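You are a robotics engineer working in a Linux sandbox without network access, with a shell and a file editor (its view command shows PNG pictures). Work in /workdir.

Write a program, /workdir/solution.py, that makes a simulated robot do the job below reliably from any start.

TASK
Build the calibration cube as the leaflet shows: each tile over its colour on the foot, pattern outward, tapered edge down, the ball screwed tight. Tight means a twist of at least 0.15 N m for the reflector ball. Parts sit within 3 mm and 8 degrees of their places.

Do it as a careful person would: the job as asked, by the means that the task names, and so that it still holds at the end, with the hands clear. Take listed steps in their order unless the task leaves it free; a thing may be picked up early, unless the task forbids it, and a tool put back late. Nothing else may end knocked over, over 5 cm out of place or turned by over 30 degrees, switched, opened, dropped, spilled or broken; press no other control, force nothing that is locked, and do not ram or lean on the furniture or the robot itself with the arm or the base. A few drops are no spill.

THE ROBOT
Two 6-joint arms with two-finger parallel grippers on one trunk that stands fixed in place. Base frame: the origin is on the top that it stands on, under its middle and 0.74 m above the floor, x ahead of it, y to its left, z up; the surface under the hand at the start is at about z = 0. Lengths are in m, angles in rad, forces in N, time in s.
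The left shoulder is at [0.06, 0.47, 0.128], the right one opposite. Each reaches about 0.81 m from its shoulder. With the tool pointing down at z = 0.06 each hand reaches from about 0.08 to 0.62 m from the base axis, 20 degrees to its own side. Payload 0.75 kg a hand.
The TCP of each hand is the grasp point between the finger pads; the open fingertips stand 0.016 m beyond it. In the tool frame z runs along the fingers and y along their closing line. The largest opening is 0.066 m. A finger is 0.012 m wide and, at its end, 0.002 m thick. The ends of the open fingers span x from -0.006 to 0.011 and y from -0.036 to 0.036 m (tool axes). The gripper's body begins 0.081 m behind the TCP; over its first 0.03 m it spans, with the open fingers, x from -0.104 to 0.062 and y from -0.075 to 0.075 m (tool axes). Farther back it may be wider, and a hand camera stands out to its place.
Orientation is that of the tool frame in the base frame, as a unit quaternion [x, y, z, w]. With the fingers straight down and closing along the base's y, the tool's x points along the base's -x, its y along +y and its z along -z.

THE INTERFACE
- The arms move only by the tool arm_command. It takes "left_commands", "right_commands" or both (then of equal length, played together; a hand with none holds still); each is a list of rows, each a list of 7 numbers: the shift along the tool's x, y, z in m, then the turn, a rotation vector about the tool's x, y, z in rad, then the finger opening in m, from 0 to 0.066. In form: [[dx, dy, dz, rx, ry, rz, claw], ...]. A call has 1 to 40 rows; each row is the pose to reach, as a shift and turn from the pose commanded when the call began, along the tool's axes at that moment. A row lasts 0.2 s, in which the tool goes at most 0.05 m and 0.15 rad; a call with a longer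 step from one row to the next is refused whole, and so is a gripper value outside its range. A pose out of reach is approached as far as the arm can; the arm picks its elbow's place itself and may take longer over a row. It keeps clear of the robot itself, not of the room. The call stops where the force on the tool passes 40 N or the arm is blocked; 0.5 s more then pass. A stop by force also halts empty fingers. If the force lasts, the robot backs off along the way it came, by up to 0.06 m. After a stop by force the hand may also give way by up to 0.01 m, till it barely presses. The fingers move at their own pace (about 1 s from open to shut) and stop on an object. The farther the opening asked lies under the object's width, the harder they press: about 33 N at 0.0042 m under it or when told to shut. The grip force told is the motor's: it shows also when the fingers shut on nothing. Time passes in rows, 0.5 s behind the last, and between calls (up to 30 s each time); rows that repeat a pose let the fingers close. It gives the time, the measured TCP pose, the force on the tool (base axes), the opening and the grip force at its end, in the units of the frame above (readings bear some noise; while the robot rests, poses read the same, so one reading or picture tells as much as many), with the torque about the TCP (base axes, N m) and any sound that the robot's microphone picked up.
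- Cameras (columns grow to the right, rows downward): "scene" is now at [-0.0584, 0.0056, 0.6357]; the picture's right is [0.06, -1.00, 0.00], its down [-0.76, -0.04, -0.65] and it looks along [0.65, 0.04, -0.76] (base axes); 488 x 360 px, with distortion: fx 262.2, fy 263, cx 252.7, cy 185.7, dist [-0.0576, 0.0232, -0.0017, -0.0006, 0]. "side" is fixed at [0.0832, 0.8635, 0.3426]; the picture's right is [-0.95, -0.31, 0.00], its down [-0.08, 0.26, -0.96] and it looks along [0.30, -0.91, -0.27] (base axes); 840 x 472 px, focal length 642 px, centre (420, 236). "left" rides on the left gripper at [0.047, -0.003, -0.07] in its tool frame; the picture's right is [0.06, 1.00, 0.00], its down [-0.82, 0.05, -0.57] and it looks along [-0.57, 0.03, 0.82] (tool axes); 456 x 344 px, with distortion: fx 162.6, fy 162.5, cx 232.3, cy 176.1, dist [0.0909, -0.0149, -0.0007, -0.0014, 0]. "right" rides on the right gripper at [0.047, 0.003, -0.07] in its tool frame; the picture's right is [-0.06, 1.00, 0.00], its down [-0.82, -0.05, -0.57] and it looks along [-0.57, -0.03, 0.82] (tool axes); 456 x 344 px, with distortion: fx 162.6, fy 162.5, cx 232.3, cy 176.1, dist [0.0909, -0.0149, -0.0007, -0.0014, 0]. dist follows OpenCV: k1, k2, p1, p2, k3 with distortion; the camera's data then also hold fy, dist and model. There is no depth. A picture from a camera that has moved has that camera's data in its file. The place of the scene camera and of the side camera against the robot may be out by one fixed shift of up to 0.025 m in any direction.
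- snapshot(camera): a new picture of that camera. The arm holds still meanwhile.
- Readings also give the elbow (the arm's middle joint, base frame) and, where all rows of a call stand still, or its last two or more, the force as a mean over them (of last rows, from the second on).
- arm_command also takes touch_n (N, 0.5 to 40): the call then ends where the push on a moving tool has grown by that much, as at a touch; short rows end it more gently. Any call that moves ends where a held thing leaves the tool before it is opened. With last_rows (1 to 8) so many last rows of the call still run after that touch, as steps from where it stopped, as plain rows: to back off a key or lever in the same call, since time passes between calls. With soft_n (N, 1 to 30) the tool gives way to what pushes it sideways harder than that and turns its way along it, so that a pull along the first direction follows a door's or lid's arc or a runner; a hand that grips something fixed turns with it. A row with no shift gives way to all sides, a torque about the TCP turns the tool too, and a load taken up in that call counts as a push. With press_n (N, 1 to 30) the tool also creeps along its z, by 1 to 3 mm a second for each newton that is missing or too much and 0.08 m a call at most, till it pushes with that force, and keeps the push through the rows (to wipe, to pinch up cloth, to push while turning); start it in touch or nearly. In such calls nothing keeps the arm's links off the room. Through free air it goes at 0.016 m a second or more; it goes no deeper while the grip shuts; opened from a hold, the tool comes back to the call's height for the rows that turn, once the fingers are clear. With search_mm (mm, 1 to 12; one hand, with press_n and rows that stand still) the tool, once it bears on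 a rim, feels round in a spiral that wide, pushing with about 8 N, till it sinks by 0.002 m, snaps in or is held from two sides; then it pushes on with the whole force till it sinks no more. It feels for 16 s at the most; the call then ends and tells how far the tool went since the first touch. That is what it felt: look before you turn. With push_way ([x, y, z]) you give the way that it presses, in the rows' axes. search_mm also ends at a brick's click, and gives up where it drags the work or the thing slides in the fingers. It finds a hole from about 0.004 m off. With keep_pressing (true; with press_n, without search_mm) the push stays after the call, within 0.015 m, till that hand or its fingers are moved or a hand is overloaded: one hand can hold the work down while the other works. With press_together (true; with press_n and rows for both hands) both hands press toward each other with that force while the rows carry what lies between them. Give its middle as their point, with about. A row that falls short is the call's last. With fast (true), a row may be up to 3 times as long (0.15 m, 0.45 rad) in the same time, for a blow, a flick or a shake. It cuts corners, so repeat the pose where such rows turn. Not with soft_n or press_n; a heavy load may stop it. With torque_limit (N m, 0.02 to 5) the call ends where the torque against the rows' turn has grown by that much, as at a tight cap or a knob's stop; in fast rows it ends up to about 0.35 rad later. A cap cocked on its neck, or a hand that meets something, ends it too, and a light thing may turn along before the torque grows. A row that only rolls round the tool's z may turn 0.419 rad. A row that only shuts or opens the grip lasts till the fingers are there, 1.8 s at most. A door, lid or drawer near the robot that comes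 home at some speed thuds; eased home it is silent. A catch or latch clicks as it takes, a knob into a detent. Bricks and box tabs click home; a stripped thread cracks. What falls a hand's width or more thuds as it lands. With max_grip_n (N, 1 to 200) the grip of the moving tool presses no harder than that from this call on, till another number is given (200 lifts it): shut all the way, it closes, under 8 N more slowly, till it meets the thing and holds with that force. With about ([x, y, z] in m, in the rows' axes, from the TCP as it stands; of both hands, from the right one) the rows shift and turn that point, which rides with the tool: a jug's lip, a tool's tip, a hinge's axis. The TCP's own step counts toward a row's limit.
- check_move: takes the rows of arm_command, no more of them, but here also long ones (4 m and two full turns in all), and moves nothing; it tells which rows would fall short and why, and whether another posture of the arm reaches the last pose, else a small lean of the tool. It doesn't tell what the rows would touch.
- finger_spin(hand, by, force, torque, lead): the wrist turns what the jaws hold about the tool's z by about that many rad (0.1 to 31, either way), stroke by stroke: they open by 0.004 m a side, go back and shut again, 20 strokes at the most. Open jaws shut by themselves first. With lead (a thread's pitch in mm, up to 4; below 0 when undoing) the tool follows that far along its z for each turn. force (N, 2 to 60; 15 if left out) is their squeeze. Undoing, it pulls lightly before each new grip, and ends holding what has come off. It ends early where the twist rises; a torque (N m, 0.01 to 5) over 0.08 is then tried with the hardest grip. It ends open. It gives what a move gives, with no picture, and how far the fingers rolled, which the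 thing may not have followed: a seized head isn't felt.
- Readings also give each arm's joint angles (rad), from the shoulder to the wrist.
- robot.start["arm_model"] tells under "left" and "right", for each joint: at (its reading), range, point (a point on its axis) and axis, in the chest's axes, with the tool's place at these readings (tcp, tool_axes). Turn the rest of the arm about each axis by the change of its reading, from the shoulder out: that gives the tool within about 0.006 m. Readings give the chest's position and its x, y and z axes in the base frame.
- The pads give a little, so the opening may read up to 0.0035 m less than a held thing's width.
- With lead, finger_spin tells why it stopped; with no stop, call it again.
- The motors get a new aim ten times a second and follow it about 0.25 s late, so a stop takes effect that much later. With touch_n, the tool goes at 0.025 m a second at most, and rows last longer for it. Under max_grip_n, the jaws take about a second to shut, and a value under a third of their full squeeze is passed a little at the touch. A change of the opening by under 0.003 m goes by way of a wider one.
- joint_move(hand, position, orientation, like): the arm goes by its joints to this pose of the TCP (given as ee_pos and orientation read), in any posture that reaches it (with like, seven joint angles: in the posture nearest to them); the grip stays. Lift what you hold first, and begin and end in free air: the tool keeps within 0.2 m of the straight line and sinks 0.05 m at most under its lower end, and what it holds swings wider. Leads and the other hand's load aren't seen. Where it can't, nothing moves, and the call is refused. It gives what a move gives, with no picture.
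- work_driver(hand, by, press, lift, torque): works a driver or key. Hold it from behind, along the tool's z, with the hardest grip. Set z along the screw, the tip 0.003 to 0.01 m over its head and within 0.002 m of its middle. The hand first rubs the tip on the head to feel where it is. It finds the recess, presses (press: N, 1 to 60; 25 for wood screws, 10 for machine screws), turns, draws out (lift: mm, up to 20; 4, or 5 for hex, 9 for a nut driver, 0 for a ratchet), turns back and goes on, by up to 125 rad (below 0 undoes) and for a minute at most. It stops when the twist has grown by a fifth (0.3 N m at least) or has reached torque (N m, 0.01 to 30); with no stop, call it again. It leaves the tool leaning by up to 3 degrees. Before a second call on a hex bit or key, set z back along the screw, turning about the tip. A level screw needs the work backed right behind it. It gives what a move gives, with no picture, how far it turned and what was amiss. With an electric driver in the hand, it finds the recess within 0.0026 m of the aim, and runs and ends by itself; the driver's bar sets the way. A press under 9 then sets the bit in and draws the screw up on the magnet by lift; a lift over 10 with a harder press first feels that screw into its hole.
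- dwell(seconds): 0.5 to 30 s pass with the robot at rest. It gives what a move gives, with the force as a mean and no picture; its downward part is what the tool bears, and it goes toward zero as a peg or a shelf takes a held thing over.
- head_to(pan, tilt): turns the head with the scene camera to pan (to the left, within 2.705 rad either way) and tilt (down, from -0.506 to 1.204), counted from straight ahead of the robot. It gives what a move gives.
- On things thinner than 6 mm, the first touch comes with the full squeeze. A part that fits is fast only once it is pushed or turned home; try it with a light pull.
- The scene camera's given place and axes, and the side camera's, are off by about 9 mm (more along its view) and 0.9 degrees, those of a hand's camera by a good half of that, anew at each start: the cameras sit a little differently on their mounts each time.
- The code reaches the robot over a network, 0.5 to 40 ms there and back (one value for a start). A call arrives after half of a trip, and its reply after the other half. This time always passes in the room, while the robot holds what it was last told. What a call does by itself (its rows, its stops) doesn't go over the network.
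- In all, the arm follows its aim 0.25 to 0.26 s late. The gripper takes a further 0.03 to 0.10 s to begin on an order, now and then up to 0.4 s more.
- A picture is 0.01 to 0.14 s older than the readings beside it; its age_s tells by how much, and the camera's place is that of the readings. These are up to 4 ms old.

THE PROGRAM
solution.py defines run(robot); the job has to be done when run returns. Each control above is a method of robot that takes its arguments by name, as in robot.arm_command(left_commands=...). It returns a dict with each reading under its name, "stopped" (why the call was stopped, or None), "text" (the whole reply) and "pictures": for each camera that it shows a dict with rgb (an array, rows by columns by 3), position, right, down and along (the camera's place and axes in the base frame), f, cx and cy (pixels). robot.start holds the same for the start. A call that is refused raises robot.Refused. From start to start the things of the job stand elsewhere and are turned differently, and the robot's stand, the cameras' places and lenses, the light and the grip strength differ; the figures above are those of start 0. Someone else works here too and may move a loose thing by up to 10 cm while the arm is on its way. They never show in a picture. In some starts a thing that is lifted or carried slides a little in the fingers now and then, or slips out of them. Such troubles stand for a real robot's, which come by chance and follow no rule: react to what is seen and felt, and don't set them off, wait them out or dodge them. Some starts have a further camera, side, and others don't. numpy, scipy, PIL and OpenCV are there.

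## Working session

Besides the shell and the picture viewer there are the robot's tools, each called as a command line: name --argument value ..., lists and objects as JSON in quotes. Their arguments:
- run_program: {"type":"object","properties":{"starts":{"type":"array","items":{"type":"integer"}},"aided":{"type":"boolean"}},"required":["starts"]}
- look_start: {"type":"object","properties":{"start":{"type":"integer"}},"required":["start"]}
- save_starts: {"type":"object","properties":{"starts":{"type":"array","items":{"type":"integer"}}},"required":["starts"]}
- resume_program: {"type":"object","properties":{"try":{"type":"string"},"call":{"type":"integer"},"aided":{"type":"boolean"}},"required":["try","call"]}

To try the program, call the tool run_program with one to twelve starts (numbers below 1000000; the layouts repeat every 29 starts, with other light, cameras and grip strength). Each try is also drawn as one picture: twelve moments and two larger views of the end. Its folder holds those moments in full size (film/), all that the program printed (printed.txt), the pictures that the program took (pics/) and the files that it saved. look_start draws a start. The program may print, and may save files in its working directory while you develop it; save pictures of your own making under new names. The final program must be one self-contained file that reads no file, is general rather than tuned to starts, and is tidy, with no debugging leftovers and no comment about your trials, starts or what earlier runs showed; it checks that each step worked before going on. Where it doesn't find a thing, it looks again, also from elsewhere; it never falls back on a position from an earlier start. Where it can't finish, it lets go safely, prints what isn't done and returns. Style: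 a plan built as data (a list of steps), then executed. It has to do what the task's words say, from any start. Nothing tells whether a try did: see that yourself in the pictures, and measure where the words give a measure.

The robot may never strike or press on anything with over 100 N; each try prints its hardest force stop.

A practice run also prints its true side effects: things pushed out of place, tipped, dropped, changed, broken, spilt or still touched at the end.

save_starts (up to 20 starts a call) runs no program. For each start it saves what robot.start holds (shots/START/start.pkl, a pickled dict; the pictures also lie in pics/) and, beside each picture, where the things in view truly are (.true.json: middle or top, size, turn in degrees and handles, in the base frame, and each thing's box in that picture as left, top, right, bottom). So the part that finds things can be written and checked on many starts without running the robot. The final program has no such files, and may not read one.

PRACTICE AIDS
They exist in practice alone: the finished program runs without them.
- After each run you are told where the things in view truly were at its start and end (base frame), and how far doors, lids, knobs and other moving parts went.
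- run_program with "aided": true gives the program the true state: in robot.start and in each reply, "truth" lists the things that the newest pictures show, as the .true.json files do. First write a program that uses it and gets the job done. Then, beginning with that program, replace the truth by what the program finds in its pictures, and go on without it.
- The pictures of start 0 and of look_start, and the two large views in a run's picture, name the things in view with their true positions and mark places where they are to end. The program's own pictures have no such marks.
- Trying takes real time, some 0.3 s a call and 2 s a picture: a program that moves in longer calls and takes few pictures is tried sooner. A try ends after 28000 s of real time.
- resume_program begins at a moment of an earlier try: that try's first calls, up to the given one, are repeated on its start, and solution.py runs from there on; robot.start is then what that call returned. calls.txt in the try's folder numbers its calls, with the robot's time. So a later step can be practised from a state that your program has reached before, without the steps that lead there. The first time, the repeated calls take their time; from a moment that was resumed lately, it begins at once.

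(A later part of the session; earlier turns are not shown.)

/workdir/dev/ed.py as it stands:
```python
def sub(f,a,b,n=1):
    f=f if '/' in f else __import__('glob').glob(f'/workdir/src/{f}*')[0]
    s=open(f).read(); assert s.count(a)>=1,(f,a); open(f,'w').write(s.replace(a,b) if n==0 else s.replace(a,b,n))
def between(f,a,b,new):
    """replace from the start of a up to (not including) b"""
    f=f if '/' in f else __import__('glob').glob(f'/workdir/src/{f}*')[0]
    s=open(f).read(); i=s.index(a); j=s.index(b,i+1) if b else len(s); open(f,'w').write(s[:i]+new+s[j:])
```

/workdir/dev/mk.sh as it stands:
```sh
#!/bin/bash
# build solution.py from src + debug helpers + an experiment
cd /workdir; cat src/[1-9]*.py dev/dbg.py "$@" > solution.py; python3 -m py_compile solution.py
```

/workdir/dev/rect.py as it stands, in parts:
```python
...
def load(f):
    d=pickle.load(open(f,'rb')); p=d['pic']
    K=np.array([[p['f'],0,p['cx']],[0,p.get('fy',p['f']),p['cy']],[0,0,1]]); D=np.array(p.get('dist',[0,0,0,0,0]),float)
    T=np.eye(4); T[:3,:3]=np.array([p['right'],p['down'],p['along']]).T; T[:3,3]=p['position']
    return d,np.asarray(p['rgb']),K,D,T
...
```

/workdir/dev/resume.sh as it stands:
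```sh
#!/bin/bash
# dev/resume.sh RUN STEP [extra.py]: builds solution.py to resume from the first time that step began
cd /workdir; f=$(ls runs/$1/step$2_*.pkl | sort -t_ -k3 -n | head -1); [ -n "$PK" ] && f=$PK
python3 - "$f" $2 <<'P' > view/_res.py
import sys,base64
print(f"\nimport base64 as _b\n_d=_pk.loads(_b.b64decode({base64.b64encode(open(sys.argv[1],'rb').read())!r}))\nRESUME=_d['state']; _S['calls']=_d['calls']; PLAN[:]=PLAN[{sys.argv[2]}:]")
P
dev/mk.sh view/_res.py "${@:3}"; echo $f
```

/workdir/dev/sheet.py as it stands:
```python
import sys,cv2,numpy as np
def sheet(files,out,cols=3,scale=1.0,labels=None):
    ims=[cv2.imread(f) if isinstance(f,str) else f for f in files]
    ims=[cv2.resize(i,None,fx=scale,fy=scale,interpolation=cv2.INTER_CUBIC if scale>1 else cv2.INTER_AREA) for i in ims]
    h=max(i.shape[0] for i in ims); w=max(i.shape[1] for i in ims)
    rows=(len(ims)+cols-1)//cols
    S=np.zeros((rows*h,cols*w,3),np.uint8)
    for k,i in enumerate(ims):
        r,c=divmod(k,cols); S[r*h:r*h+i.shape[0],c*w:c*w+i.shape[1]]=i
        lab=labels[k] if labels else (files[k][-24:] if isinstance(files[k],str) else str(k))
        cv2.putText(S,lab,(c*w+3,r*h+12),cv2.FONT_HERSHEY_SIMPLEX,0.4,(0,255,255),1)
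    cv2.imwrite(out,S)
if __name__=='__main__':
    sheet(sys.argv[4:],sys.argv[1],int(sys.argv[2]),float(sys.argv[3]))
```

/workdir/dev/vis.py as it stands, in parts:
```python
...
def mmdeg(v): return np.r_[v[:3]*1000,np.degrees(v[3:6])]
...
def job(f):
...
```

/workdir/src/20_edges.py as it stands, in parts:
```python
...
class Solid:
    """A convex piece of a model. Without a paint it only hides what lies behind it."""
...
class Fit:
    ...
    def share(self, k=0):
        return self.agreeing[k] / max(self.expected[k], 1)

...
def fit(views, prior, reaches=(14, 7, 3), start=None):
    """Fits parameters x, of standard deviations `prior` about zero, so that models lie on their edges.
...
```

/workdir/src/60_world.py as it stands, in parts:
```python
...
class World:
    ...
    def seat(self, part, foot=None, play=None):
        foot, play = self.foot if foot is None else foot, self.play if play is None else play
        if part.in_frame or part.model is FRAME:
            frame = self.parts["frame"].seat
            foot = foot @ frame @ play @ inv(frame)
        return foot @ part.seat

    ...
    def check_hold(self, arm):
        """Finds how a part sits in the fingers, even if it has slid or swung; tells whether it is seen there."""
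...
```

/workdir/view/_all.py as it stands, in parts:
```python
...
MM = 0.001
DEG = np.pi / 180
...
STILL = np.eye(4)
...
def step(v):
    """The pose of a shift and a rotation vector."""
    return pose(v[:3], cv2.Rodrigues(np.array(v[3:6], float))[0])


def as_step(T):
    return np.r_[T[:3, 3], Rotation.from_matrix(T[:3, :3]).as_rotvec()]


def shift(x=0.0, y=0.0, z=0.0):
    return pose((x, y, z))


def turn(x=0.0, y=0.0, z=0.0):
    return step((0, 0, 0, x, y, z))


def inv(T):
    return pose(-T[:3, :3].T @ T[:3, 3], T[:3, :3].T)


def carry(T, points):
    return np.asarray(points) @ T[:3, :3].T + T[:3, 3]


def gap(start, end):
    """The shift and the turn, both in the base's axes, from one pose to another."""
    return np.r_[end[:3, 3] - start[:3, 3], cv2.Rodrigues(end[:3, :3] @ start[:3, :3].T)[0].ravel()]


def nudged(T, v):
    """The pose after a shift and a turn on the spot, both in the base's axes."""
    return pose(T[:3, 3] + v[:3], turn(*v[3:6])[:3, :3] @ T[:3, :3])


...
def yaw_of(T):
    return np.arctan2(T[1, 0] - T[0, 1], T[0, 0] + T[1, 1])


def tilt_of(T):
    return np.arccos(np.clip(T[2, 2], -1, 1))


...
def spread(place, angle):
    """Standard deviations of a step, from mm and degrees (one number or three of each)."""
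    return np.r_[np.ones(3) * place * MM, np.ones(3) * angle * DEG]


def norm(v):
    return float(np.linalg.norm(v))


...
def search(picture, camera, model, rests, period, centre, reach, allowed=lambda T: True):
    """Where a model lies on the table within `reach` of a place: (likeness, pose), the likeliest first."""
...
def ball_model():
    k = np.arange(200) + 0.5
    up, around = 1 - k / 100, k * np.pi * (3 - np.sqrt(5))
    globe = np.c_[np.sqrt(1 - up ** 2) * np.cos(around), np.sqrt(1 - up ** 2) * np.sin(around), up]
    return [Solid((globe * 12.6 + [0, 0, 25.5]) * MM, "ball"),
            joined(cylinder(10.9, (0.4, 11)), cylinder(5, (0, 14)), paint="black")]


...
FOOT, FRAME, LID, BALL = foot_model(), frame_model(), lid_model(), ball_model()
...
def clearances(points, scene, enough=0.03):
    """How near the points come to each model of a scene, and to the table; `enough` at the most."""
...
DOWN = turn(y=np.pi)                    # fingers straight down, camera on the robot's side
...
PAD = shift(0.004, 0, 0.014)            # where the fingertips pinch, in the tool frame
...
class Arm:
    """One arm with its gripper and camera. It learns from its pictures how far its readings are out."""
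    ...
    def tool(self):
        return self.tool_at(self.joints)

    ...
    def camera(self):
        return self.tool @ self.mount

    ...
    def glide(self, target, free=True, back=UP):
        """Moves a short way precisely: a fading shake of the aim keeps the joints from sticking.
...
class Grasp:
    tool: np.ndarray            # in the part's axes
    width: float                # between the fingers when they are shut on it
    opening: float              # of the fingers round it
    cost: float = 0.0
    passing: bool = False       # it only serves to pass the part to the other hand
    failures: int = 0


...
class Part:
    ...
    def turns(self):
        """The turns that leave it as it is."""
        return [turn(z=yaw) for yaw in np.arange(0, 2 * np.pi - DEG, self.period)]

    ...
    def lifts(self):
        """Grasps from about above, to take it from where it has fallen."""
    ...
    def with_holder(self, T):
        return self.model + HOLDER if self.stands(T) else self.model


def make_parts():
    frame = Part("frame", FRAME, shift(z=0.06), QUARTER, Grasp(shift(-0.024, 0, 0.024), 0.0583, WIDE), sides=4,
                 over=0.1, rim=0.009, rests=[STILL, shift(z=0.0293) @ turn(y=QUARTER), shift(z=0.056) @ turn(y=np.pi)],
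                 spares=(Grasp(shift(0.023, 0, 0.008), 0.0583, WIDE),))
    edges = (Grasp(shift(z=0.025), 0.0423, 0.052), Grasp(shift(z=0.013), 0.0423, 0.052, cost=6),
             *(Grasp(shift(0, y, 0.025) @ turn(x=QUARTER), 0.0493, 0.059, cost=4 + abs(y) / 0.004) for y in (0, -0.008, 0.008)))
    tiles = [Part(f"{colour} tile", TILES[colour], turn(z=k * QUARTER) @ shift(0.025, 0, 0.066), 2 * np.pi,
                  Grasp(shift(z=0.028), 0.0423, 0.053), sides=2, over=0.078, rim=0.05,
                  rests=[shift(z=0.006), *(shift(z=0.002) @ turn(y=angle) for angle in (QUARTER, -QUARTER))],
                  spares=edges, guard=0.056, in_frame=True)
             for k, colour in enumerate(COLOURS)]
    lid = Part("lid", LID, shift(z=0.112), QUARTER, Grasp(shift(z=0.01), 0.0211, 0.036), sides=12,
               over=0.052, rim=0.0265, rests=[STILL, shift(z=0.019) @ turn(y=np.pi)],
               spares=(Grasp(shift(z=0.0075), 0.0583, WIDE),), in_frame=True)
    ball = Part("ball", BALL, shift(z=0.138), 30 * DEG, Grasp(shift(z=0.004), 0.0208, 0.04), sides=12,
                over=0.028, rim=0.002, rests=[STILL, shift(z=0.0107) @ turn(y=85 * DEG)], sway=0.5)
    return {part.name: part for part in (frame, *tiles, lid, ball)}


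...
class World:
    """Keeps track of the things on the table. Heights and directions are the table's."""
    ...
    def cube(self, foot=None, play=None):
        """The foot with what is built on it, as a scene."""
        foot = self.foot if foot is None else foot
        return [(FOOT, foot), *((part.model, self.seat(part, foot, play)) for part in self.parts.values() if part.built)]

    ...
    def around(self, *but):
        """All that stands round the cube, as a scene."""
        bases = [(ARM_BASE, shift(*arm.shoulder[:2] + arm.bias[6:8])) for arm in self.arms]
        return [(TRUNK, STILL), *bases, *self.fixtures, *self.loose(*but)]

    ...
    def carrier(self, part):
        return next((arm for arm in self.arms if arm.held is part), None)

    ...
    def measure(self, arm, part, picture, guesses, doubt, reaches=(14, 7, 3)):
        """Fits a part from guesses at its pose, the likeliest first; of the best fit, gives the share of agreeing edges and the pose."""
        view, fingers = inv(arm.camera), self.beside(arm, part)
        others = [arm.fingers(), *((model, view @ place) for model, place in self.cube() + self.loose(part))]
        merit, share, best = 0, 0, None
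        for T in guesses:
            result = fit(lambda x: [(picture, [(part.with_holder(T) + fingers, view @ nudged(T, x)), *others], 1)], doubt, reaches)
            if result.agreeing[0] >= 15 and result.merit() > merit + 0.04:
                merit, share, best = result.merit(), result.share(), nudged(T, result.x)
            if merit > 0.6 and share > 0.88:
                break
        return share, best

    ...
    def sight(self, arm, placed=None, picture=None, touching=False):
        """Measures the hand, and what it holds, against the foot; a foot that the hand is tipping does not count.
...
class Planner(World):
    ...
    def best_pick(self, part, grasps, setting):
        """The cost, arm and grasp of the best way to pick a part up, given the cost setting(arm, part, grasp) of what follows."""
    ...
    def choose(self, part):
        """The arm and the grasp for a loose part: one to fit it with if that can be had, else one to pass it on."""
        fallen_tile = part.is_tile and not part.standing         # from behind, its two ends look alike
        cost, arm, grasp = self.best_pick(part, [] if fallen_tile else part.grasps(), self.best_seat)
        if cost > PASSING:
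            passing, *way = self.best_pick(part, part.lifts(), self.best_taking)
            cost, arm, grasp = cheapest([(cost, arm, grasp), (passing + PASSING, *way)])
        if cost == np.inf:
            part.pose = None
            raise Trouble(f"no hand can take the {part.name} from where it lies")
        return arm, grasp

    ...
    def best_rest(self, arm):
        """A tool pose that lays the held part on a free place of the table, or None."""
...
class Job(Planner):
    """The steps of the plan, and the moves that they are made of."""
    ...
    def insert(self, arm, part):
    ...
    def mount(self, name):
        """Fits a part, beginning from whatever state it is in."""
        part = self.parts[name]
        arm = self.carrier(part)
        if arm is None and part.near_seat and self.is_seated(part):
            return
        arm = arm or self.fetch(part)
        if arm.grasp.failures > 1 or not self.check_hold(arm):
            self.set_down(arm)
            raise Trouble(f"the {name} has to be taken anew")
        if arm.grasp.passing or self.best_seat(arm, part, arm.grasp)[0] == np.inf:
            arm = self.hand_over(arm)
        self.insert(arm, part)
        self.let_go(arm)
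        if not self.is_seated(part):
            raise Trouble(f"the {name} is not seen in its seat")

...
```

```bash
cd /workdir && cat > view/t8.py <<'E'
import sys; sys.path.insert(0,'/workdir/dev')
import vis,re
from vis import *
axial=Arm.slid; free=lambda s,v: PAD@step(v)@inv(PAD)@s.hold
POLS=dict(none=lambda c,o: np.ones(len(c)), all=lambda c,o: np.sign(c.sum(1)))
_measure=World.measure; UP_=[0]
def measure(s,arm,part,picture,guesses,doubt,*a):
    if UP_[0] and part.model is BALL and not s.carrier(part):
        guesses=[shift(*T[:3,3])@turn(z=yaw_of(T)) for T in guesses]; doubt=doubt*[1,1,1,.01,.01,1]
    return _measure(s,arm,part,picture,guesses,doubt,*a)
World.measure=measure
VAR=[('none',0,free),('all',0,free),('all',1,free),('all',1,axial)]
tot=[[] for _ in VAR]
for run in sys.argv[1:]:
    L=open(f'runs/{run}/log.txt').read().split('\n')
    i=next((k for k,l in enumerate(L) if 'take ball' in l),None)
    if i is None: continue
    meas=[re.search(r's\d+',l[14:].split('measure')[1])[0] for l in L[:i] if 'measure' in l and ' ball ' in l][-3:]
    after=[]
    for l in L[i:]:
        if 'is_seated' in l or 'TROUBLE' in l: break
        m=re.search(r'fit (s\d+) (\d+/\d+ ){3}',l)
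        if m and m[1] not in after: after.append(m[1])
    chk=next(re.search(r'measure (s\d+)',l)[1] for l in L[i:] if 'measure' in l)
    Tg=None; print(run,meas,chk,after[:4])
    for k,(pol,up,slid) in enumerate(VAR):
        vis.POL=POLS[pol]; UP_[0]=up; Arm.slid=slid; P=None
        for n,doubt in zip(meas,(spread((5,5,4),(1,1,6)),spread(2,.7),spread(1.5,.5))):
            J=job(f'runs/{run}/{n}.pkl'); b=J.parts['ball']
            P=b.pose if P is None else P
            if n==meas[1]: P=min((P@s for s in b.turns()),key=lambda T:norm(gap(b.pose,T)[3:]))
            sh,T=J.measure(J.arm,b,J.pic,[P],doubt)
            P=P if T is None else T
        J=job(f'runs/{run}/{chk}.pkl'); g=J.arm.grasp.tool
        if Tg is None: Tg=P@g
        off=as_step(inv(g)@inv(P)@Tg); off[5]=0
        hold=inv(g@step(off*[1,0,1,0,1,0])); res=[]; foot=None
        for n in after[:3]:
            J=job(f'runs/{run}/{n}.pkl'); a=J.arm
            if not a.held: break
            a.hold=hold; out=[]; _f=fit
            def spy(views,*x,**kw):
                r=_f(views,*x,**kw); out.append(r); return r
            vis.fit=spy
            try: J.sight(a,picture=J.pic)
            except Trouble as e: print(e)
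            vis.fit=_f; hold=a.hold
            T=a.tool@a.hold; m=carry(T,(0,0,.019))-J.foot[:3,3]
            tr={t['name']:t for t in J.truth}; foot=tr.get('target foot',foot)
            if foot is None or 'reflector ball' not in tr: continue
            e=(m-(np.array(tr['reflector ball']['centre'])-[*foot['centre'][:2],0]))*1000
            u=(a.camera[:3,3]-T[:3,3])[:2]; u/=norm(u)
            res.append([e[:2]@u,e[:2]@[-u[1],u[0]],e[2],tr['reflector ball']['tilt'],tilt_of(T)/DEG,out[0].share(1),out[0].share(0),out[0].share(2),len(out)])
        if res: print('   ',f'{pol:5s}',up,int(slid is axial),'table z',round(P[2,3]*1000,1),'tilt',round(tilt_of(P)/DEG,1),np.mean(res,0).round(2),flush=True); tot[k].append(np.mean(res,0))
for k in range(len(VAR)): print(VAR[k][:2],'mean',np.mean(tot[k],0).round(2),'sd',np.std(tot[k],0).round(2))
E
export OMP_NUM_THREADS=1
R=$(grep -l "take ball" runs/0[34]*/log.txt | cut -d/ -f2); echo $R
A=$(echo $R | tr ' ' '\n' | tail -16 | awk 'NR%2==0'); B=$(echo $R | tr ' ' '\n' | tail -16 | awk 'NR%2==1')
(timeout 400 python3 view/t8.py $A > view/t8a.txt 2>&1 &  timeout 400 python3 view/t8.py $B > view/t8b.txt 2>&1; wait); cat view/t8a.txt view/t8b.txt
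```

```text
032_start40 032_start41 032_start44 032_start46 033_start43 033_start45 033_start55 033_start57 033_start58 033_start64 034_start55 034_start58 034_start59 034_start60 034_start61 034_start66 040_start133 040_start33 040_start39 040_start55 040_start64 040_start66 043_start120 043_start147 043_start148
034_start55 ['s106', 's107', 's108'] s109 ['s110', 's111', 's112', 's113']
    none  0 0 table z 0.0 tilt 2.5 [ 1.24 -0.54  0.88  3.    0.61  0.75  0.99  1.    1.  ]
    all   0 0 table z 0.4 tilt 2.4 [ 0.88 -0.52  0.7   3.    0.65  0.76  0.99  1.    1.  ]
    all   1 0 table z -0.0 tilt 0.0 [ 1.08 -0.51  0.62  3.    3.01  0.77  0.99  1.    1.  ]
    all   1 1 table z -0.0 tilt 0.0 [ 0.44 -0.51  0.2   3.    2.99  0.75  0.99  1.    1.  ]
034_start59 ['s100', 's101', 's102'] s103 ['s104', 's105', 's106', 's107']
    none  0 0 table z 3.8 tilt 2.5 [ 1.16 -0.29  1.    2.33  0.42  0.82  1.    0.98  1.  ]
    all   0 0 table z 4.2 tilt 2.4 [ 0.9  -0.29  0.85  2.33  0.44  0.82  1.    0.98  1.  ]
    all   1 0 table z 3.3 tilt 0.0 [ 1.21 -0.28  0.86  2.33  2.83  0.81  1.    0.98  1.  ]
    all   1 1 table z 3.3 tilt 0.0 [ 0.39 -0.33  0.33  2.33  2.83  0.78  1.    0.98  1.  ]
034_start61 ['s089', 's090', 's091'] s092 ['s093', 's094', 's095', 's096']
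    none  0 0 table z -0.8 tilt 1.7 [ 1.19 -0.43  0.76  2.    0.82  0.91  0.99  1.    1.  ]
    all   0 0 table z -0.6 tilt 1.6 [ 1.31 -0.43  0.82  2.    0.9   0.91  0.99  1.    1.  ]
    all   1 0 table z -0.7 tilt 0.0 [ 1.48 -0.43  0.83  2.    2.29  0.89  0.99  1.    1.  ]
    all   1 1 table z -0.7 tilt 0.0 [ 0.97 -0.56  0.51  2.    2.33  0.9   0.99  1.    1.  ]
040_start133 ['s089', 's090', 's091'] s092 ['s093', 's094', 's095', 's096']
    none  0 0 table z -0.6 tilt 1.9 [ 0.5  -0.53 -0.08  3.    0.43  0.55  0.99  0.97  2.  ]
    all   0 0 table z -0.3 tilt 2.2 [ 0.43 -0.45 -0.02  3.    0.35  0.58  0.99  0.97  1.67]
    all   1 0 table z -0.5 tilt 0.0 [ 0.09 -0.5  -0.22  3.    2.26  0.58  0.99  0.97  1.67]
    all   1 1 table z -0.5 tilt 0.0 [-0.02 -0.43 -0.26  3.    2.55  0.57  0.99  0.97  1.67]
040_start39 ['s089', 's090', 's091'] s092 ['s093', 's094', 's095', 's096']
    none  0 0 table z -0.4 tilt 1.4 [ 2.3  -0.38  0.48  6.33  4.72  0.68  0.99  0.99  1.  ]
    all   0 0 table z -0.1 tilt 1.9 [ 1.51 -0.33  0.21  6.33  3.96  0.68  0.99  0.99  1.  ]
    all   1 0 table z -0.6 tilt 0.0 [ 1.72 -0.34  0.22  6.33  5.84  0.66  0.99  0.99  1.  ]
    all   1 1 table z -0.6 tilt 0.0 [ 0.16 -0.38 -0.31  6.33  5.9   0.53  0.99  0.99  1.67]
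040_start64 ['s099', 's100', 's101'] s102 ['s103', 's104', 's105', 's106']
    none  0 0 table z 1.5 tilt 1.8 [0.27 0.96 1.15 1.67 0.51 0.9  1.   0.99 1.  ]
    all   0 0 table z 1.7 tilt 1.7 [0.26 0.96 1.11 1.67 0.52 0.9  1.   0.99 1.  ]
    all   1 0 table z 1.6 tilt 0.0 [0.45 0.95 1.13 1.67 1.66 0.9  1.   0.99 1.  ]
    all   1 1 table z 1.6 tilt 0.0 [0.23 0.8  0.87 1.67 1.72 0.9  1.   0.99 1.  ]
043_start120 ['s095', 's096', 's097'] s098 ['s099', 's100', 's101', 's102']
    none  0 0 table z -1.7 tilt 2.1 [1.29 0.24 0.27 3.67 0.75 0.79 0.99 0.92 1.  ]
    all   0 0 table z -1.4 tilt 2.1 [1.01 0.3  0.18 3.67 0.98 0.8  0.99 0.91 1.  ]
    all   1 0 table z -1.7 tilt 0.0 [0.99 0.31 0.1  3.67 2.86 0.78 0.99 0.91 1.  ]
    all   1 1 table z -1.7 tilt 0.0 [ 0.4   0.25 -0.15  3.67  3.37  0.72  0.99  0.91  1.  ]
043_start148 ['s094', 's095', 's096'] s097 ['s098', 's099', 's100', 's101']
    none  0 0 table z 0.3 tilt 1.7 [ 1.09 -0.14  0.68  2.67  0.72  0.84  0.99  0.99  1.  ]
    all   0 0 table z 0.8 tilt 1.7 [ 0.81 -0.13  0.54  2.67  0.71  0.82  0.99  0.99  1.  ]
    all   1 0 table z 0.6 tilt 0.0 [ 1.01 -0.11  0.55  2.67  2.38  0.82  0.99  0.99  1.  ]
    all   1 1 table z 0.6 tilt 0.0 [-0.09 -0.06 -0.18  2.67  2.49  0.79  0.99  0.99  1.  ]
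('none', 0) mean [ 1.13 -0.14  0.64  3.08  1.12  0.78  0.99  0.98  1.12] sd [0.57 0.48 0.38 1.36 1.36 0.11 0.   0.03 0.33]
('all', 0) mean [ 0.89 -0.11  0.55  3.08  1.06  0.78  0.99  0.98  1.08] sd [0.39 0.47 0.37 1.36 1.11 0.1  0.   0.03 0.22]
('all', 1) mean [ 1.   -0.11  0.51  3.08  2.89  0.78  0.99  0.98  1.08] sd [0.49 0.48 0.42 1.36 1.18 0.1  0.   0.03 0.22]
('all', 1) mean [ 0.31 -0.15  0.13  3.08  3.02  0.74  0.99  0.98  1.17] sd [0.31 0.44 0.4  1.36 1.18 0.13 0.   0.03 0.29]
033_start64 ['s105', 's106', 's107'] s108 ['s109', 's110', 's111', 's112']
    none  0 0 table z 1.7 tilt 1.7 [0.38 0.61 1.18 1.67 0.83 0.84 1.   0.98 1.  ]
    all   0 0 table z 1.8 tilt 1.5 [0.34 0.61 1.12 1.67 0.86 0.84 1.   0.98 1.  ]
    all   1 0 table z 1.8 tilt 0.0 [0.5  0.61 1.13 1.67 1.88 0.83 1.   0.98 1.  ]
    all   1 1 table z 1.8 tilt 0.0 [0.38 0.47 0.96 1.67 1.84 0.83 1.   0.98 1.  ]
034_start58 ['s086', 's087', 's088'] s089 ['s090', 's091', 's092', 's093']
    none  0 0 table z 1.2 tilt 1.4 [0.03 0.8  0.78 1.67 0.68 0.92 1.   1.   1.  ]
    all   0 0 table z 1.3 tilt 1.1 [-0.04  0.81  0.69  1.67  0.81  0.93  1.    1.    1.  ]
    all   1 0 table z 1.4 tilt 0.0 [0.09 0.79 0.71 1.67 1.72 0.93 1.   1.   1.  ]
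    all   1 1 table z 1.4 tilt 0.0 [0.21 0.67 0.86 1.67 1.7  0.92 1.   1.   1.  ]
034_start60 ['s093', 's094', 's095'] s096 ['s097', 's098', 's099', 's100']
    none  0 0 table z 0.4 tilt 2.5 [ 1.33 -0.15  1.19  3.    0.68  0.86  0.99  0.95  1.  ]
    all   0 0 table z 0.7 tilt 2.2 [ 1.05 -0.14  0.98  3.    0.92  0.85  0.99  0.95  1.  ]
    all   1 0 table z 0.5 tilt 0.0 [ 1.27 -0.17  0.98  3.    2.98  0.86  0.99  0.95  1.  ]
    all   1 1 table z 0.5 tilt 0.0 [ 0.91 -0.17  0.67  3.    3.04  0.88  0.99  0.95  1.  ]
034_start66 ['s096', 's097', 's098'] s099 ['s100', 's101', 's102', 's103']
    none  0 0 table z -0.0 tilt 2.6 [ 1.9  -0.47  0.58  3.    0.34  0.65  0.99  0.99  1.  ]
    all   0 0 table z 0.3 tilt 2.3 [ 1.38 -0.52  0.32  3.    0.67  0.66  0.99  0.99  1.  ]
    all   1 0 table z 0.0 tilt 0.0 [ 1.66 -0.49  0.33  3.    3.    0.64  0.99  0.99  1.33]
    all   1 1 table z 0.0 tilt 0.0 [ 1.21 -0.65  0.02  3.    3.09  0.61  0.99  0.99  1.33]
040_start33 ['s106', 's107', 's108'] s109 ['s110', 's111', 's112', 's113']
    none  0 0 table z -0.9 tilt 0.5 [ 1.91 -0.19  0.92  5.    4.89  0.74  1.    0.99  1.  ]
    all   0 0 table z -0.7 tilt 0.8 [ 1.15 -0.2   0.62  5.    4.64  0.75  1.    0.99  1.  ]
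    all   1 0 table z -0.9 tilt 0.0 [ 1.24 -0.2   0.64  5.    5.38  0.73  1.    0.99  1.  ]
    all   1 1 table z -0.9 tilt 0.0 [-0.72 -0.29 -0.17  5.    5.46  0.6   1.    0.99  1.33]
040_start55 ['s091', 's092', 's093'] s094 ['s095', 's096', 's097', 's098']
    none  0 0 table z 0.0 tilt 2.2 [ 0.95 -0.42  0.98  0.33  0.67  0.83  1.    1.    1.  ]
    all   0 0 table z 0.4 tilt 2.0 [ 0.59 -0.41  0.76  0.33  0.73  0.82  1.    1.    1.  ]
    all   1 0 table z -0.0 tilt 0.0 [ 0.8  -0.41  0.75  0.33  2.66  0.82  1.    1.    1.  ]
    all   1 1 table z -0.0 tilt 0.0 [-1.51 -0.42 -0.37  0.33  2.72  0.4   1.    1.    2.  ]
040_start66 ['s092', 's093', 's094'] s095 ['s096', 's097', 's098', 's099']
    none  0 0 table z 0.0 tilt 2.7 [ 1.54 -0.3   0.72  3.33  0.59  0.72  1.    1.    1.  ]
    all   0 0 table z 0.2 tilt 2.2 [ 0.99 -0.34  0.4   3.33  0.96  0.7   1.    1.    1.  ]
    all   1 0 table z -0.1 tilt 0.0 [ 1.33 -0.27  0.48  3.33  3.16  0.69  1.    1.    1.  ]
    all   1 1 table z -0.1 tilt 0.0 [ 0.66 -0.46 -0.    3.33  3.27  0.68  1.    1.    1.  ]
043_start147 ['s091', 's092', 's093'] s094 ['s095', 's096', 's097', 's098']
    none  0 0 table z -0.1 tilt 1.9 [2.05 0.1  0.99 3.   0.6  0.86 0.99 1.   1.  ]
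    all   0 0 table z 0.5 tilt 2.1 [1.38 0.09 0.56 3.   0.41 0.83 0.99 1.   1.  ]
    all   1 0 table z -0.2 tilt 0.0 [1.61 0.08 0.57 3.   2.36 0.85 0.99 1.   1.  ]
    all   1 1 table z -0.2 tilt 0.0 [ 0.88  0.03 -0.09  3.    2.37  0.86  0.99  1.    1.  ]
('none', 0) mean [ 1.26 -0.    0.92  2.62  1.16  0.8   0.99  0.99  1.  ] sd [0.7  0.44 0.2  1.31 1.42 0.08 0.   0.02 0.  ]
('all', 0) mean [ 0.86 -0.01  0.68  2.62  1.25  0.8   0.99  0.99  1.  ] sd [0.48 0.45 0.25 1.31 1.29 0.09 0.   0.02 0.  ]
('all', 1) mean [ 1.06 -0.01  0.7   2.62  2.89  0.79  0.99  0.99  1.04] sd [0.52 0.44 0.24 1.31 1.06 0.09 0.   0.02 0.11]
('all', 1) mean [ 0.25 -0.1   0.23  2.62  2.94  0.72  0.99  0.99  1.21] sd [0.86 0.43 0.48 1.31 1.1  0.17 0.   0.02 0.33]
```

```bash
cd /workdir && python3 - <<'E'
s=open('view/t8.py').read()
s=s.replace("VAR=[('none',0,free),('all',0,free),('all',1,free),('all',1,axial)]","VAR=[('none',12.75,free),('all',12.7,free),('all',12.8,free),('all',12.9,free)]\nG=BALL[0].corners/MM-[0,0,25.5]")
s=s.replace("UP_[0]=up;","UP_[0]=up; BALL[0]=Solid((G/12.6*up+[0,0,25.5])*MM,'ball');")
open('view/t9.py','w').write(s)
E
export OMP_NUM_THREADS=1
R=$(grep -l "take ball" runs/0[34]*/log.txt | cut -d/ -f2)
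A=$(echo $R | tr ' ' '\n' | awk 'NR%2==0'); B=$(echo $R | tr ' ' '\n' | awk 'NR%2==1')
(timeout 400 python3 view/t9.py $A > view/t8a.txt 2>&1 &  timeout 400 python3 view/t9.py $B > view/t8b.txt 2>&1; wait); grep -h -E "^0|12.8 |mean|Err" view/t8a.txt view/t8b.txt | cut -c1-170; python3 -c "
import json,glob
for t in json.load(open('shots/0/pics/000_scene.true.json'))['things']:
    if 'ball' in t['name']: print(t)"
```

```text
032_start41 ['s100', 's101', 's102'] s103 ['s104', 's105', 's106', 's107']
    all   12.8 0 table z 0.0 tilt 0.0 [-1.22  0.57 -0.3   2.33  0.5   0.91  0.99  0.98  1.  ]
032_start46 ['s099', 's100', 's101'] s102 ['s103', 's104', 's105', 's106']
    all   12.8 0 table z 0.3 tilt 0.0 [-0.17  0.17 -0.25  3.    1.04  0.67  0.99  1.    1.  ]
033_start45 ['s101', 's102', 's103'] s104 ['s105', 's106', 's107', 's108']
    all   12.8 0 table z 1.2 tilt 0.0 [-0.25  0.12 -0.24  1.    0.42  0.93  0.99  1.    1.  ]
033_start57 ['s082', 's083', 's084'] s085 ['s086', 's087', 's088', 's089']
    all   12.8 0 table z -0.6 tilt 0.0 [-0.01  0.24 -0.46  3.    0.79  0.86  1.    1.    1.  ]
033_start64 ['s105', 's106', 's107'] s108 ['s109', 's110', 's111', 's112']
    all   12.8 0 table z 0.7 tilt 0.0 [-0.39  0.61  0.14  1.67  0.84  0.86  1.    0.98  1.  ]
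034_start58 ['s086', 's087', 's088'] s089 ['s090', 's091', 's092', 's093']
    all   12.8 0 table z 0.2 tilt 0.0 [-0.78  0.8  -0.27  1.67  0.69  0.95  1.    1.    1.  ]
034_start60 ['s093', 's094', 's095'] s096 ['s097', 's098', 's099', 's100']
    all   12.8 0 table z -0.4 tilt 0.0 [ 0.09 -0.13  0.1   3.    0.72  0.88  0.99  0.95  1.  ]
034_start66 ['s096', 's097', 's098'] s099 ['s100', 's101', 's102', 's103']
    all   12.8 0 table z -0.5 tilt 0.0 [ 0.37 -0.53 -0.29  3.    0.82  0.68  0.99  0.99  1.  ]
040_start33 ['s106', 's107', 's108'] s109 ['s110', 's111', 's112', 's113']
    all   12.8 0 table z -1.1 tilt 0.0 [-0.13 -0.23 -0.15  5.    4.93  0.78  1.    0.99  1.  ]
040_start55 ['s091', 's092', 's093'] s094 ['s095', 's096', 's097', 's098']
    all   12.8 0 table z -0.5 tilt 0.0 [-0.48 -0.44 -0.03  0.33  0.67  0.86  1.    1.    1.  ]
040_start66 ['s092', 's093', 's094'] s095 ['s096', 's097', 's098', 's099']
    all   12.8 0 table z -0.6 tilt 0.0 [-0.01 -0.34 -0.2   3.33  0.8   0.71  1.    1.    1.  ]
043_start147 ['s091', 's092', 's093'] s094 ['s095', 's096', 's097', 's098']
    all   12.8 0 table z -0.8 tilt 0.0 [ 0.37  0.07 -0.38  3.    0.6   0.87  0.99  1.    1.  ]
('none', 12.75) mean [0.31 0.08 0.16 2.53 0.99 0.82 0.99 0.99 1.  ] sd [0.66 0.4  0.24 1.17 1.19 0.09 0.   0.01 0.  ]
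('all', 12.7) mean [0.25 0.08 0.2  2.53 1.01 0.81 0.99 0.99 1.  ] sd [0.48 0.41 0.23 1.17 1.19 0.09 0.   0.01 0.  ]
('all', 12.8) mean [-0.22  0.08 -0.19  2.53  1.07  0.83  0.99  0.99  1.  ] sd [0.44 0.41 0.18 1.17 1.17 0.09 0.   0.01 0.  ]
('all', 12.9) mean [-0.69  0.08 -0.59  2.53  1.08  0.84  0.99  0.99  1.  ] sd [0.41 0.41 0.18 1.17 1.16 0.1  0.   0.01 0.  ]
032_start40 ['s097', 's098', 's099'] s100 ['s101', 's102', 's103', 's104']
    all   12.8 0 table z -0.7 tilt 0.0 [-0.25  0.07 -0.46  0.67  0.6   0.93  1.    1.    1.  ]
032_start44 ['s085', 's086', 's087'] s088 ['s089', 's090', 's091', 's092']
    all   12.8 0 table z -0.4 tilt 0.0 [ 0.67 -0.47 -0.11  1.33  0.55  0.79  0.97  1.    1.  ]
033_start43 ['s096', 's097', 's098'] s099 ['s100', 's101', 's102', 's103']
    all   12.8 0 table z -0.6 tilt 0.0 [0.08 0.66 0.2  2.   0.47 0.75 0.99 1.   1.  ]
033_start55 ['s096', 's097', 's098'] s099 ['s100', 's101', 's102', 's103']
    all   12.8 0 table z -0.4 tilt 0.0 [ 0.04 -0.84  0.11  1.    0.63  0.86  1.    0.99  1.  ]
033_start58 ['s110', 's111', 's112'] s113 ['s114', 's115', 's116', 's117']
    all   12.8 0 table z 0.4 tilt 0.0 [-0.59  0.64  0.26  4.    0.78  0.94  0.99  0.99  1.  ]
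034_start55 ['s106', 's107', 's108'] s109 ['s110', 's111', 's112', 's113']
    all   12.8 0 table z -0.6 tilt 0.0 [-0.15 -0.51 -0.03  3.    0.61  0.77  0.99  1.    1.  ]
034_start59 ['s100', 's101', 's102'] s103 ['s104', 's105', 's106', 's107']
    all   12.8 0 table z 3.1 tilt 0.0 [-0.16 -0.29  0.11  2.33  0.45  0.81  1.    0.98  1.  ]
034_start61 ['s089', 's090', 's091'] s092 ['s093', 's094', 's095', 's096']
    all   12.8 0 table z -1.6 tilt 0.0 [ 0.21 -0.45  0.08  2.    0.82  0.92  0.99  1.    1.  ]
040_start133 ['s089', 's090', 's091'] s092 ['s093', 's094', 's095', 's096']
    all   12.8 0 table z -0.9 tilt 0.0 [-0.11 -0.36 -0.2   3.    0.96  0.56  0.99  0.97  2.  ]
040_start39 ['s089', 's090', 's091'] s092 ['s093', 's094', 's095', 's096']
    all   12.8 0 table z -0.7 tilt 0.0 [ 0.44 -0.31 -0.41  6.33  4.69  0.7   0.99  0.99  1.  ]
040_start64 ['s099', 's100', 's101'] s102 ['s103', 's104', 's105', 's106']
    all   12.8 0 table z 0.5 tilt 0.0 [-0.49  0.95  0.12  1.67  0.52  0.95  1.    0.99  1.  ]
043_start120 ['s095', 's096', 's097'] s098 ['s099', 's100', 's101', 's102']
    all   12.8 0 table z -2.1 tilt 0.0 [ 0.11  0.26 -0.26  3.67  1.53  0.78  0.99  0.91  1.  ]
043_start148 ['s094', 's095', 's096'] s097 ['s098', 's099', 's100', 's101']
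    all   12.8 0 table z -0.2 tilt 0.0 [-0.32 -0.17 -0.25  2.67  0.88  0.82  0.99  0.99  1.  ]
('none', 12.75) mean [ 0.38 -0.07  0.2   2.59  0.94  0.81  0.99  0.99  1.05] sd [0.46 0.53 0.29 1.44 1.09 0.1  0.01 0.02 0.18]
('all', 12.7) mean [ 0.41 -0.06  0.3   2.59  0.96  0.81  0.99  0.99  1.05] sd [0.38 0.52 0.28 1.44 1.07 0.1  0.01 0.02 0.18]
('all', 12.8) mean [-0.04 -0.06 -0.07  2.59  1.04  0.81  0.99  0.99  1.08] sd [0.34 0.52 0.22 1.44 1.09 0.11 0.01 0.02 0.27]
('all', 12.9) mean [-0.48 -0.06 -0.43  2.59  1.09  0.83  0.99  0.99  1.08] sd [0.32 0.52 0.21 1.44 1.15 0.11 0.01 0.02 0.27]
{'name': 'reflector ball', 'centre': [0.294, 0.402, 0.019], 'size': [0.025, 0.025, 0.038], 'yaw': 178.0, 'tilt': 0, 'foot_top_z': [0.0, 0.038], 'box': [104, 215, 117, 229]}
```

```bash
cd /workdir && cp src_v042/40_arm.py src/40_arm.py && cp src_v042/60_world.py src/60_world.py && python3 - <<'E'
import sys; sys.path.insert(0,'dev')
from ed import *
sub('30','globe * 12.6','globe * 12.8')
E
cat > view/t10.py <<'E'
import sys; sys.path.insert(0,'/workdir/dev')
import vis,re,collections
from vis import *
POLS=[lambda c,o: np.ones(len(c)), lambda c,o: np.sign(c.sum(1))]
R=collections.defaultdict(list)
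for run in sys.argv[1:]:
    L=open(f'runs/{run}/log.txt').read().split('\n'); names=[]
    for l in L:
        m=re.search(r'fit (s\d+) (\d+/\d+ ){2}',l)
        if m and m[1] not in names: names.append(m[1])
    for n in names[::2]:
        res=[]
        for pol in POLS:
            vis.POL=pol; J=job(f'runs/{run}/{n}.pkl'); a=J.arm
            if not a or not a.held: break
            out=[]; _f=fit
            def spy(views,*x,**kw):
                r=_f(views,*x,**kw); out.append(r); return r
            vis.fit=spy
            try: J.sight(a,picture=J.pic)
            except Trouble as e: print(run,n,e)
            vis.fit=_f; p=a.held
            T=inv(J.seat(p))@a.tool@a.hold
            res.append((T,out[0].share(1),out[0].share(0),len(out)))
        if len(res)==2: R[p.name.split()[-1]].append([*(np.abs(gap(res[0][0],res[1][0])[:3])*1000),res[0][1],res[1][1],res[0][2],res[1][2],res[0][3],res[1][3]])
    for l in L:
        if 'measure' in l and ' ball 27 ' in l:
            n=re.search(r'measure (s\d+)',l)[1]; J=job(f'runs/{run}/{n}.pkl'); h=J.arm.hold; ok=J.check_hold(J.arm); print(run,n,ok,mmdeg(gap(h,J.arm.hold)).round(1))
for k,v in R.items(): print(k,len(v),np.mean(v,0).round(3),'max',np.max(v,0)[:3].round(2),'min',np.min(v,0)[3:5].round(2))
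E
export OMP_NUM_THREADS=1
R=$(grep -l "take ball" runs/0[34]*/log.txt | cut -d/ -f2 | tail -14)
A=$(echo $R | tr ' ' '\n' | awk 'NR%2==0'); B=$(echo $R | tr ' ' '\n' | awk 'NR%2==1')
(timeout 500 python3 view/t10.py $A > view/t8a.txt 2>&1 &  timeout 500 python3 view/t10.py $B > view/t8b.txt 2>&1; wait); cat view/t8a.txt view/t8b.txt
```

```text
034_start59 s103 True [0. 0. 0. 0. 0. 0.]
034_start61 s092 True [0. 0. 0. 0. 0. 0.]
040_start133 s092 True [0. 0. 0. 0. 0. 0.]
040_start39 s092 True [0. 0. 0. 0. 0. 0.]
040_start64 s102 True [0. 0. 0. 0. 0. 0.]
043_start120 s098 True [0. 0. 0. 0. 0. 0.]
043_start148 s097 True [0. 0. 0. 0. 0. 0.]
frame 26 [0.    0.001 0.001 0.957 0.957 0.985 0.985 1.    1.   ] max [0. 0. 0.] min [0.87 0.87]
tile 109 [0.183 0.036 0.307 0.957 0.959 0.99  0.99  1.    1.   ] max [0.71 0.29 0.96] min [0.76 0.76]
lid 40 [0.    0.    0.    0.95  0.95  0.986 0.986 1.025 1.025] max [0. 0. 0.] min [0.52 0.52]
ball 21 [0.157 0.285 0.116 0.79  0.79  0.989 0.987 1.19  1.19 ] max [0.38 0.65 0.29] min [0.5  0.55]
034_start58 s089 True [0. 0. 0. 0. 0. 0.]
034_start60 s096 True [0. 0. 0. 0. 0. 0.]
034_start66 s099 True [0. 0. 0. 0. 0. 0.]
040_start33 s109 True [0. 0. 0. 0. 0. 0.]
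040_start55 s094 True [0. 0. 0. 0. 0. 0.]
040_start66 s095 True [0. 0. 0. 0. 0. 0.]
043_start147 s094 True [0. 0. 0. 0. 0. 0.]
frame 30 [0.    0.001 0.001 0.961 0.961 0.988 0.988 1.    1.   ] max [0. 0. 0.] min [0.88 0.88]
tile 116 [0.149 0.032 0.285 0.96  0.952 0.916 0.917 1.009 1.009] max [0.63 0.33 1.08] min [0.76 0.66]
lid 39 [0.    0.    0.    0.973 0.973 0.988 0.988 1.    1.   ] max [0. 0. 0.] min [0.76 0.76]
ball 19 [0.228 0.361 0.239 0.816 0.812 0.993 0.993 1.053 1.053] max [0.41 0.67 0.48] min [0.52 0.48]
```

```bash
cd /workdir && cp src_v042/20_edges.py src/20_edges.py && python3 - <<'E'
import sys; sys.path.insert(0,'dev')
from ed import *
sub('30','globe * 12.8','globe * 12.85')
sub('60','''        for T in guesses:
            result = fit(lambda x: [(picture, [(part.with_holder(T) + fingers, view @ nudged(T, x)), *others], 1)], doubt, reaches)
''','''        for T in guesses:
            steady = part.model is BALL and tilt_of(T) < DEG        # the table tells its tilt better than its outline does
            result = fit(lambda x: [(picture, [(part.with_holder(T) + fingers, view @ nudged(T, x)), *others], 1)],
                         doubt * [1, 1, 1, 0.01, 0.01, 1] if steady else doubt, reaches)
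''')
sub('70','''        if arm.grasp.failures > 1 or not self.check_hold(arm):
''','''        awkward = part.model is BALL and tilt_of(arm.grasp.tool @ DOWN) > 45 * DEG      # the camera would not see it on the rod
        if awkward or arm.grasp.failures > 1 or not self.check_hold(arm):
''')
E
cat > view/t11.py <<'E'
import sys; sys.path.insert(0,'/workdir/dev')
import vis,re,collections
from vis import *
rng=np.random.default_rng(int(sys.argv[1]))
for run in sys.argv[2:]:
    J=job(f'runs/{run}/step7_*.pkl'); b=J.parts['ball']; out=[]
    for k in range(10):
        while True:
            T=shift(rng.uniform(.12,.42),rng.uniform(-.35,.35))@turn(z=rng.uniform(0,6.28))@b.rests[1]
            if clearances(carry(T,b.skin),J.cube()+J.around(b))[:-1].min()>0.002: break
        b.pose=T; t=time.time()
        try:
            a,g=J.choose(b); lean=tilt_of(g.tool@DOWN)/DEG; s=f'{g.cost}:{lean:.0f}'
            if lean>45:
                a.held,a.grasp=b,g; b.pose=None; R=J.best_rest(a); a.held=None
                if R is None: s+=' norest'
                else:
                    b.pose=shift(z=-0.003)@R@inv(g.tool); s+=f' ->t{tilt_of(b.pose)/DEG:.0f}'
                    a,g=J.choose(b); s+=f' {tilt_of(g.tool@DOWN)/DEG:.0f}'
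        except Trouble as e: s='NONE'
        print(run,(T[:2,3]*100).round(),s,round(time.time()-t),'s',flush=True)
E
export OMP_NUM_THREADS=1
(timeout 150 python3 view/t11.py 1 043_start148 040_start39 > view/t8a.txt 2>&1 &  timeout 150 python3 view/t11.py 2 043_start120 043_start147 > view/t8b.txt 2>&1; wait); cat view/t8a.txt view/t8b.txt
```

```text
043_start148 [27. 32.] 4:40 0 s
043_start148 [ 40. -13.] NONE 1 s
043_start148 [13. 18.] 4:40 0 s
043_start148 [22. 20.] 14:60 ->t85 40 4 s
043_start148 [ 26. -26.] 4:40 0 s
043_start148 [ 18. -17.] 14:60 ->t85 50 4 s
043_start148 [41. 16.] 4:40 0 s
043_start148 [ 20. -24.] 4:40 0 s
043_start148 [35.  8.] 21:70 ->t85 40 1 s
043_start148 [13.  2.] 28:90 ->t85 40 2 s
040_start39 [14. 10.] 14:60 ->t85 40 3 s
040_start39 [ 30. -17.] 12:40 0 s
040_start39 [16. 22.] 12:40 0 s
040_start39 [ 36. -22.] 21:70 ->t85 40 2 s
040_start39 [38. 26.] 4:40 0 s
040_start39 [34. 23.] 4:40 0 s
040_start39 [18. 10.] 18:60 ->t85 40 4 s
040_start39 [ 41. -24.] 12:40 0 s
040_start39 [13. 12.] 14:60 ->t85 40 3 s
040_start39 [37. 27.] 4:40 0 s
043_start120 [ 20. -14.] 10:50 ->t0 0 5 s
043_start120 [15.  7.] 14:60 ->t85 40 4 s
043_start120 [ 18. -31.] 4:40 0 s
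043_start120 [32.  4.] 4:40 0 s
043_start120 [25. 12.] 4:40 0 s
043_start120 [31. 33.] 4:40 0 s
043_start120 [ 24. -22.] 4:40 0 s
043_start120 [27. 27.] 4:40 0 s
043_start120 [22. 30.] 21:70 ->t85 40 2 s
043_start120 [18. 27.] 4:40 0 s
043_start147 [37. 10.] 4:40 0 s
043_start147 [25. 27.] 4:40 0 s
043_start147 [37. -0.] NONE 1 s
043_start147 [ 15. -32.] 28:90 ->t85 60 3 s
043_start147 [26. 28.] 4:40 0 s
043_start147 [24. 33.] 4:40 0 s
043_start147 [35. -6.] 28:90 ->t85 60 3 s
043_start147 [ 15. -34.] NONE 0 s
043_start147 [15. -3.] NONE 1 s
043_start147 [35.  5.] NONE 1 s
```

```bash
cd /workdir && python3 - <<'E'
import sys; sys.path.insert(0,'dev')
from ed import *
sub('50','''rests=[STILL, shift(z=0.0107) @ turn(y=85 * DEG)], sway=0.5)''','''rests=[STILL, shift(z=0.0107) @ turn(y=85 * DEG)],
                spares=(Grasp(shift(z=0.0055), 0.0208, 0.04),), sway=0.5)''')
sub('50','# it only serves to pass the part to the other hand','# it only serves to pass the part on')
sub('70','''        """The arm and the grasp for a loose part: one to fit it with if that can be had, else one to pass it on."""
''','''        """The arm and the grasp for a loose part: one to fit it with if that can be had, else one to pass it on.

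        The ball is too small for two hands, so it is passed on by way of the table.
        """
''')
sub('70','''self.best_pick(part, part.lifts(), self.best_taking)''','''self.best_pick(part, part.lifts(), (lambda *_: (0, None)) if part.model is BALL else self.best_taking)''')
sub('70','''        awkward = part.model is BALL and tilt_of(arm.grasp.tool @ DOWN) > 45 * DEG      # the camera would not see it on the rod
''','''        awkward = part.model is BALL and (arm.grasp.passing or tilt_of(arm.grasp.tool @ DOWN) > 45 * DEG)
''')
E
export OMP_NUM_THREADS=1
(timeout 150 python3 view/t11.py 1 043_start148 040_start39 > view/t8a.txt 2>&1 &  timeout 150 python3 view/t11.py 2 043_start120 043_start147 > view/t8b.txt 2>&1; wait); cat view/t8a.txt view/t8b.txt | grep -v " 4:40"
cat > view/x_drop.py <<'E'

_lg=Job.let_go; _once=[1]
def let_go(s,arm):
    if arm.held.model is BALL and _once[0]:
        _once[0]=0; log('FORCED MISS'); arm.glide(shift(0.006,0.003,0.004)@arm.tool)
    _lg(s,arm)
Job.let_go=let_go
E
ls runs/043_start120/step7* runs/043_start147/step7* runs/043_start148/step7*; dev/resume.sh 043_start148 7 view/x_drop.py
```

```text
043_start148 [ 40. -13.] 0.694444444444441:75 ->t85 40 3 s
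043_start148 [22. 20.] 14:60 ->t85 40 3 s
043_start148 [ 18. -17.] 14:60 ->t85 50 4 s
043_start148 [35.  8.] 21:70 ->t85 40 2 s
043_start148 [13.  2.] 28:90 ->t85 40 2 s
040_start39 [14. 10.] 14:60 ->t85 40 3 s
040_start39 [ 30. -17.] 12:40 0 s
040_start39 [16. 22.] 12:40 0 s
040_start39 [ 36. -22.] 21:70 ->t85 40 2 s
040_start39 [18. 10.] 18:60 ->t85 40 4 s
040_start39 [ 41. -24.] 12:40 0 s
040_start39 [13. 12.] 14:60 ->t85 40 3 s
043_start120 [ 20. -14.] 10:50 ->t0 0 5 s
043_start120 [15.  7.] 14:60 ->t85 40 4 s
043_start120 [22. 30.] 21:70 ->t85 40 1 s
043_start147 [37. -0.] NONE 1 s
043_start147 [ 15. -32.] 0.17361111111111052:90 ->t85 60 2 s
043_start147 [35. -6.] 2.777777777777775:105 ->t85 60 2 s
043_start147 [ 15. -34.] 8.506944444444429:120 ->t85 60 2 s
043_start147 [15. -3.] 6.73477229518041:75 ->t85 60 4 s
043_start147 [35.  5.] 6.407440254639762:90 ->t85 40 2 s
runs/043_start120/step7_235.pkl
runs/043_start147/step7_226.pkl
runs/043_start148/step7_217.pkl
runs/043_start148/step7_223.pkl
runs/043_start148/step7_217.pkl
```

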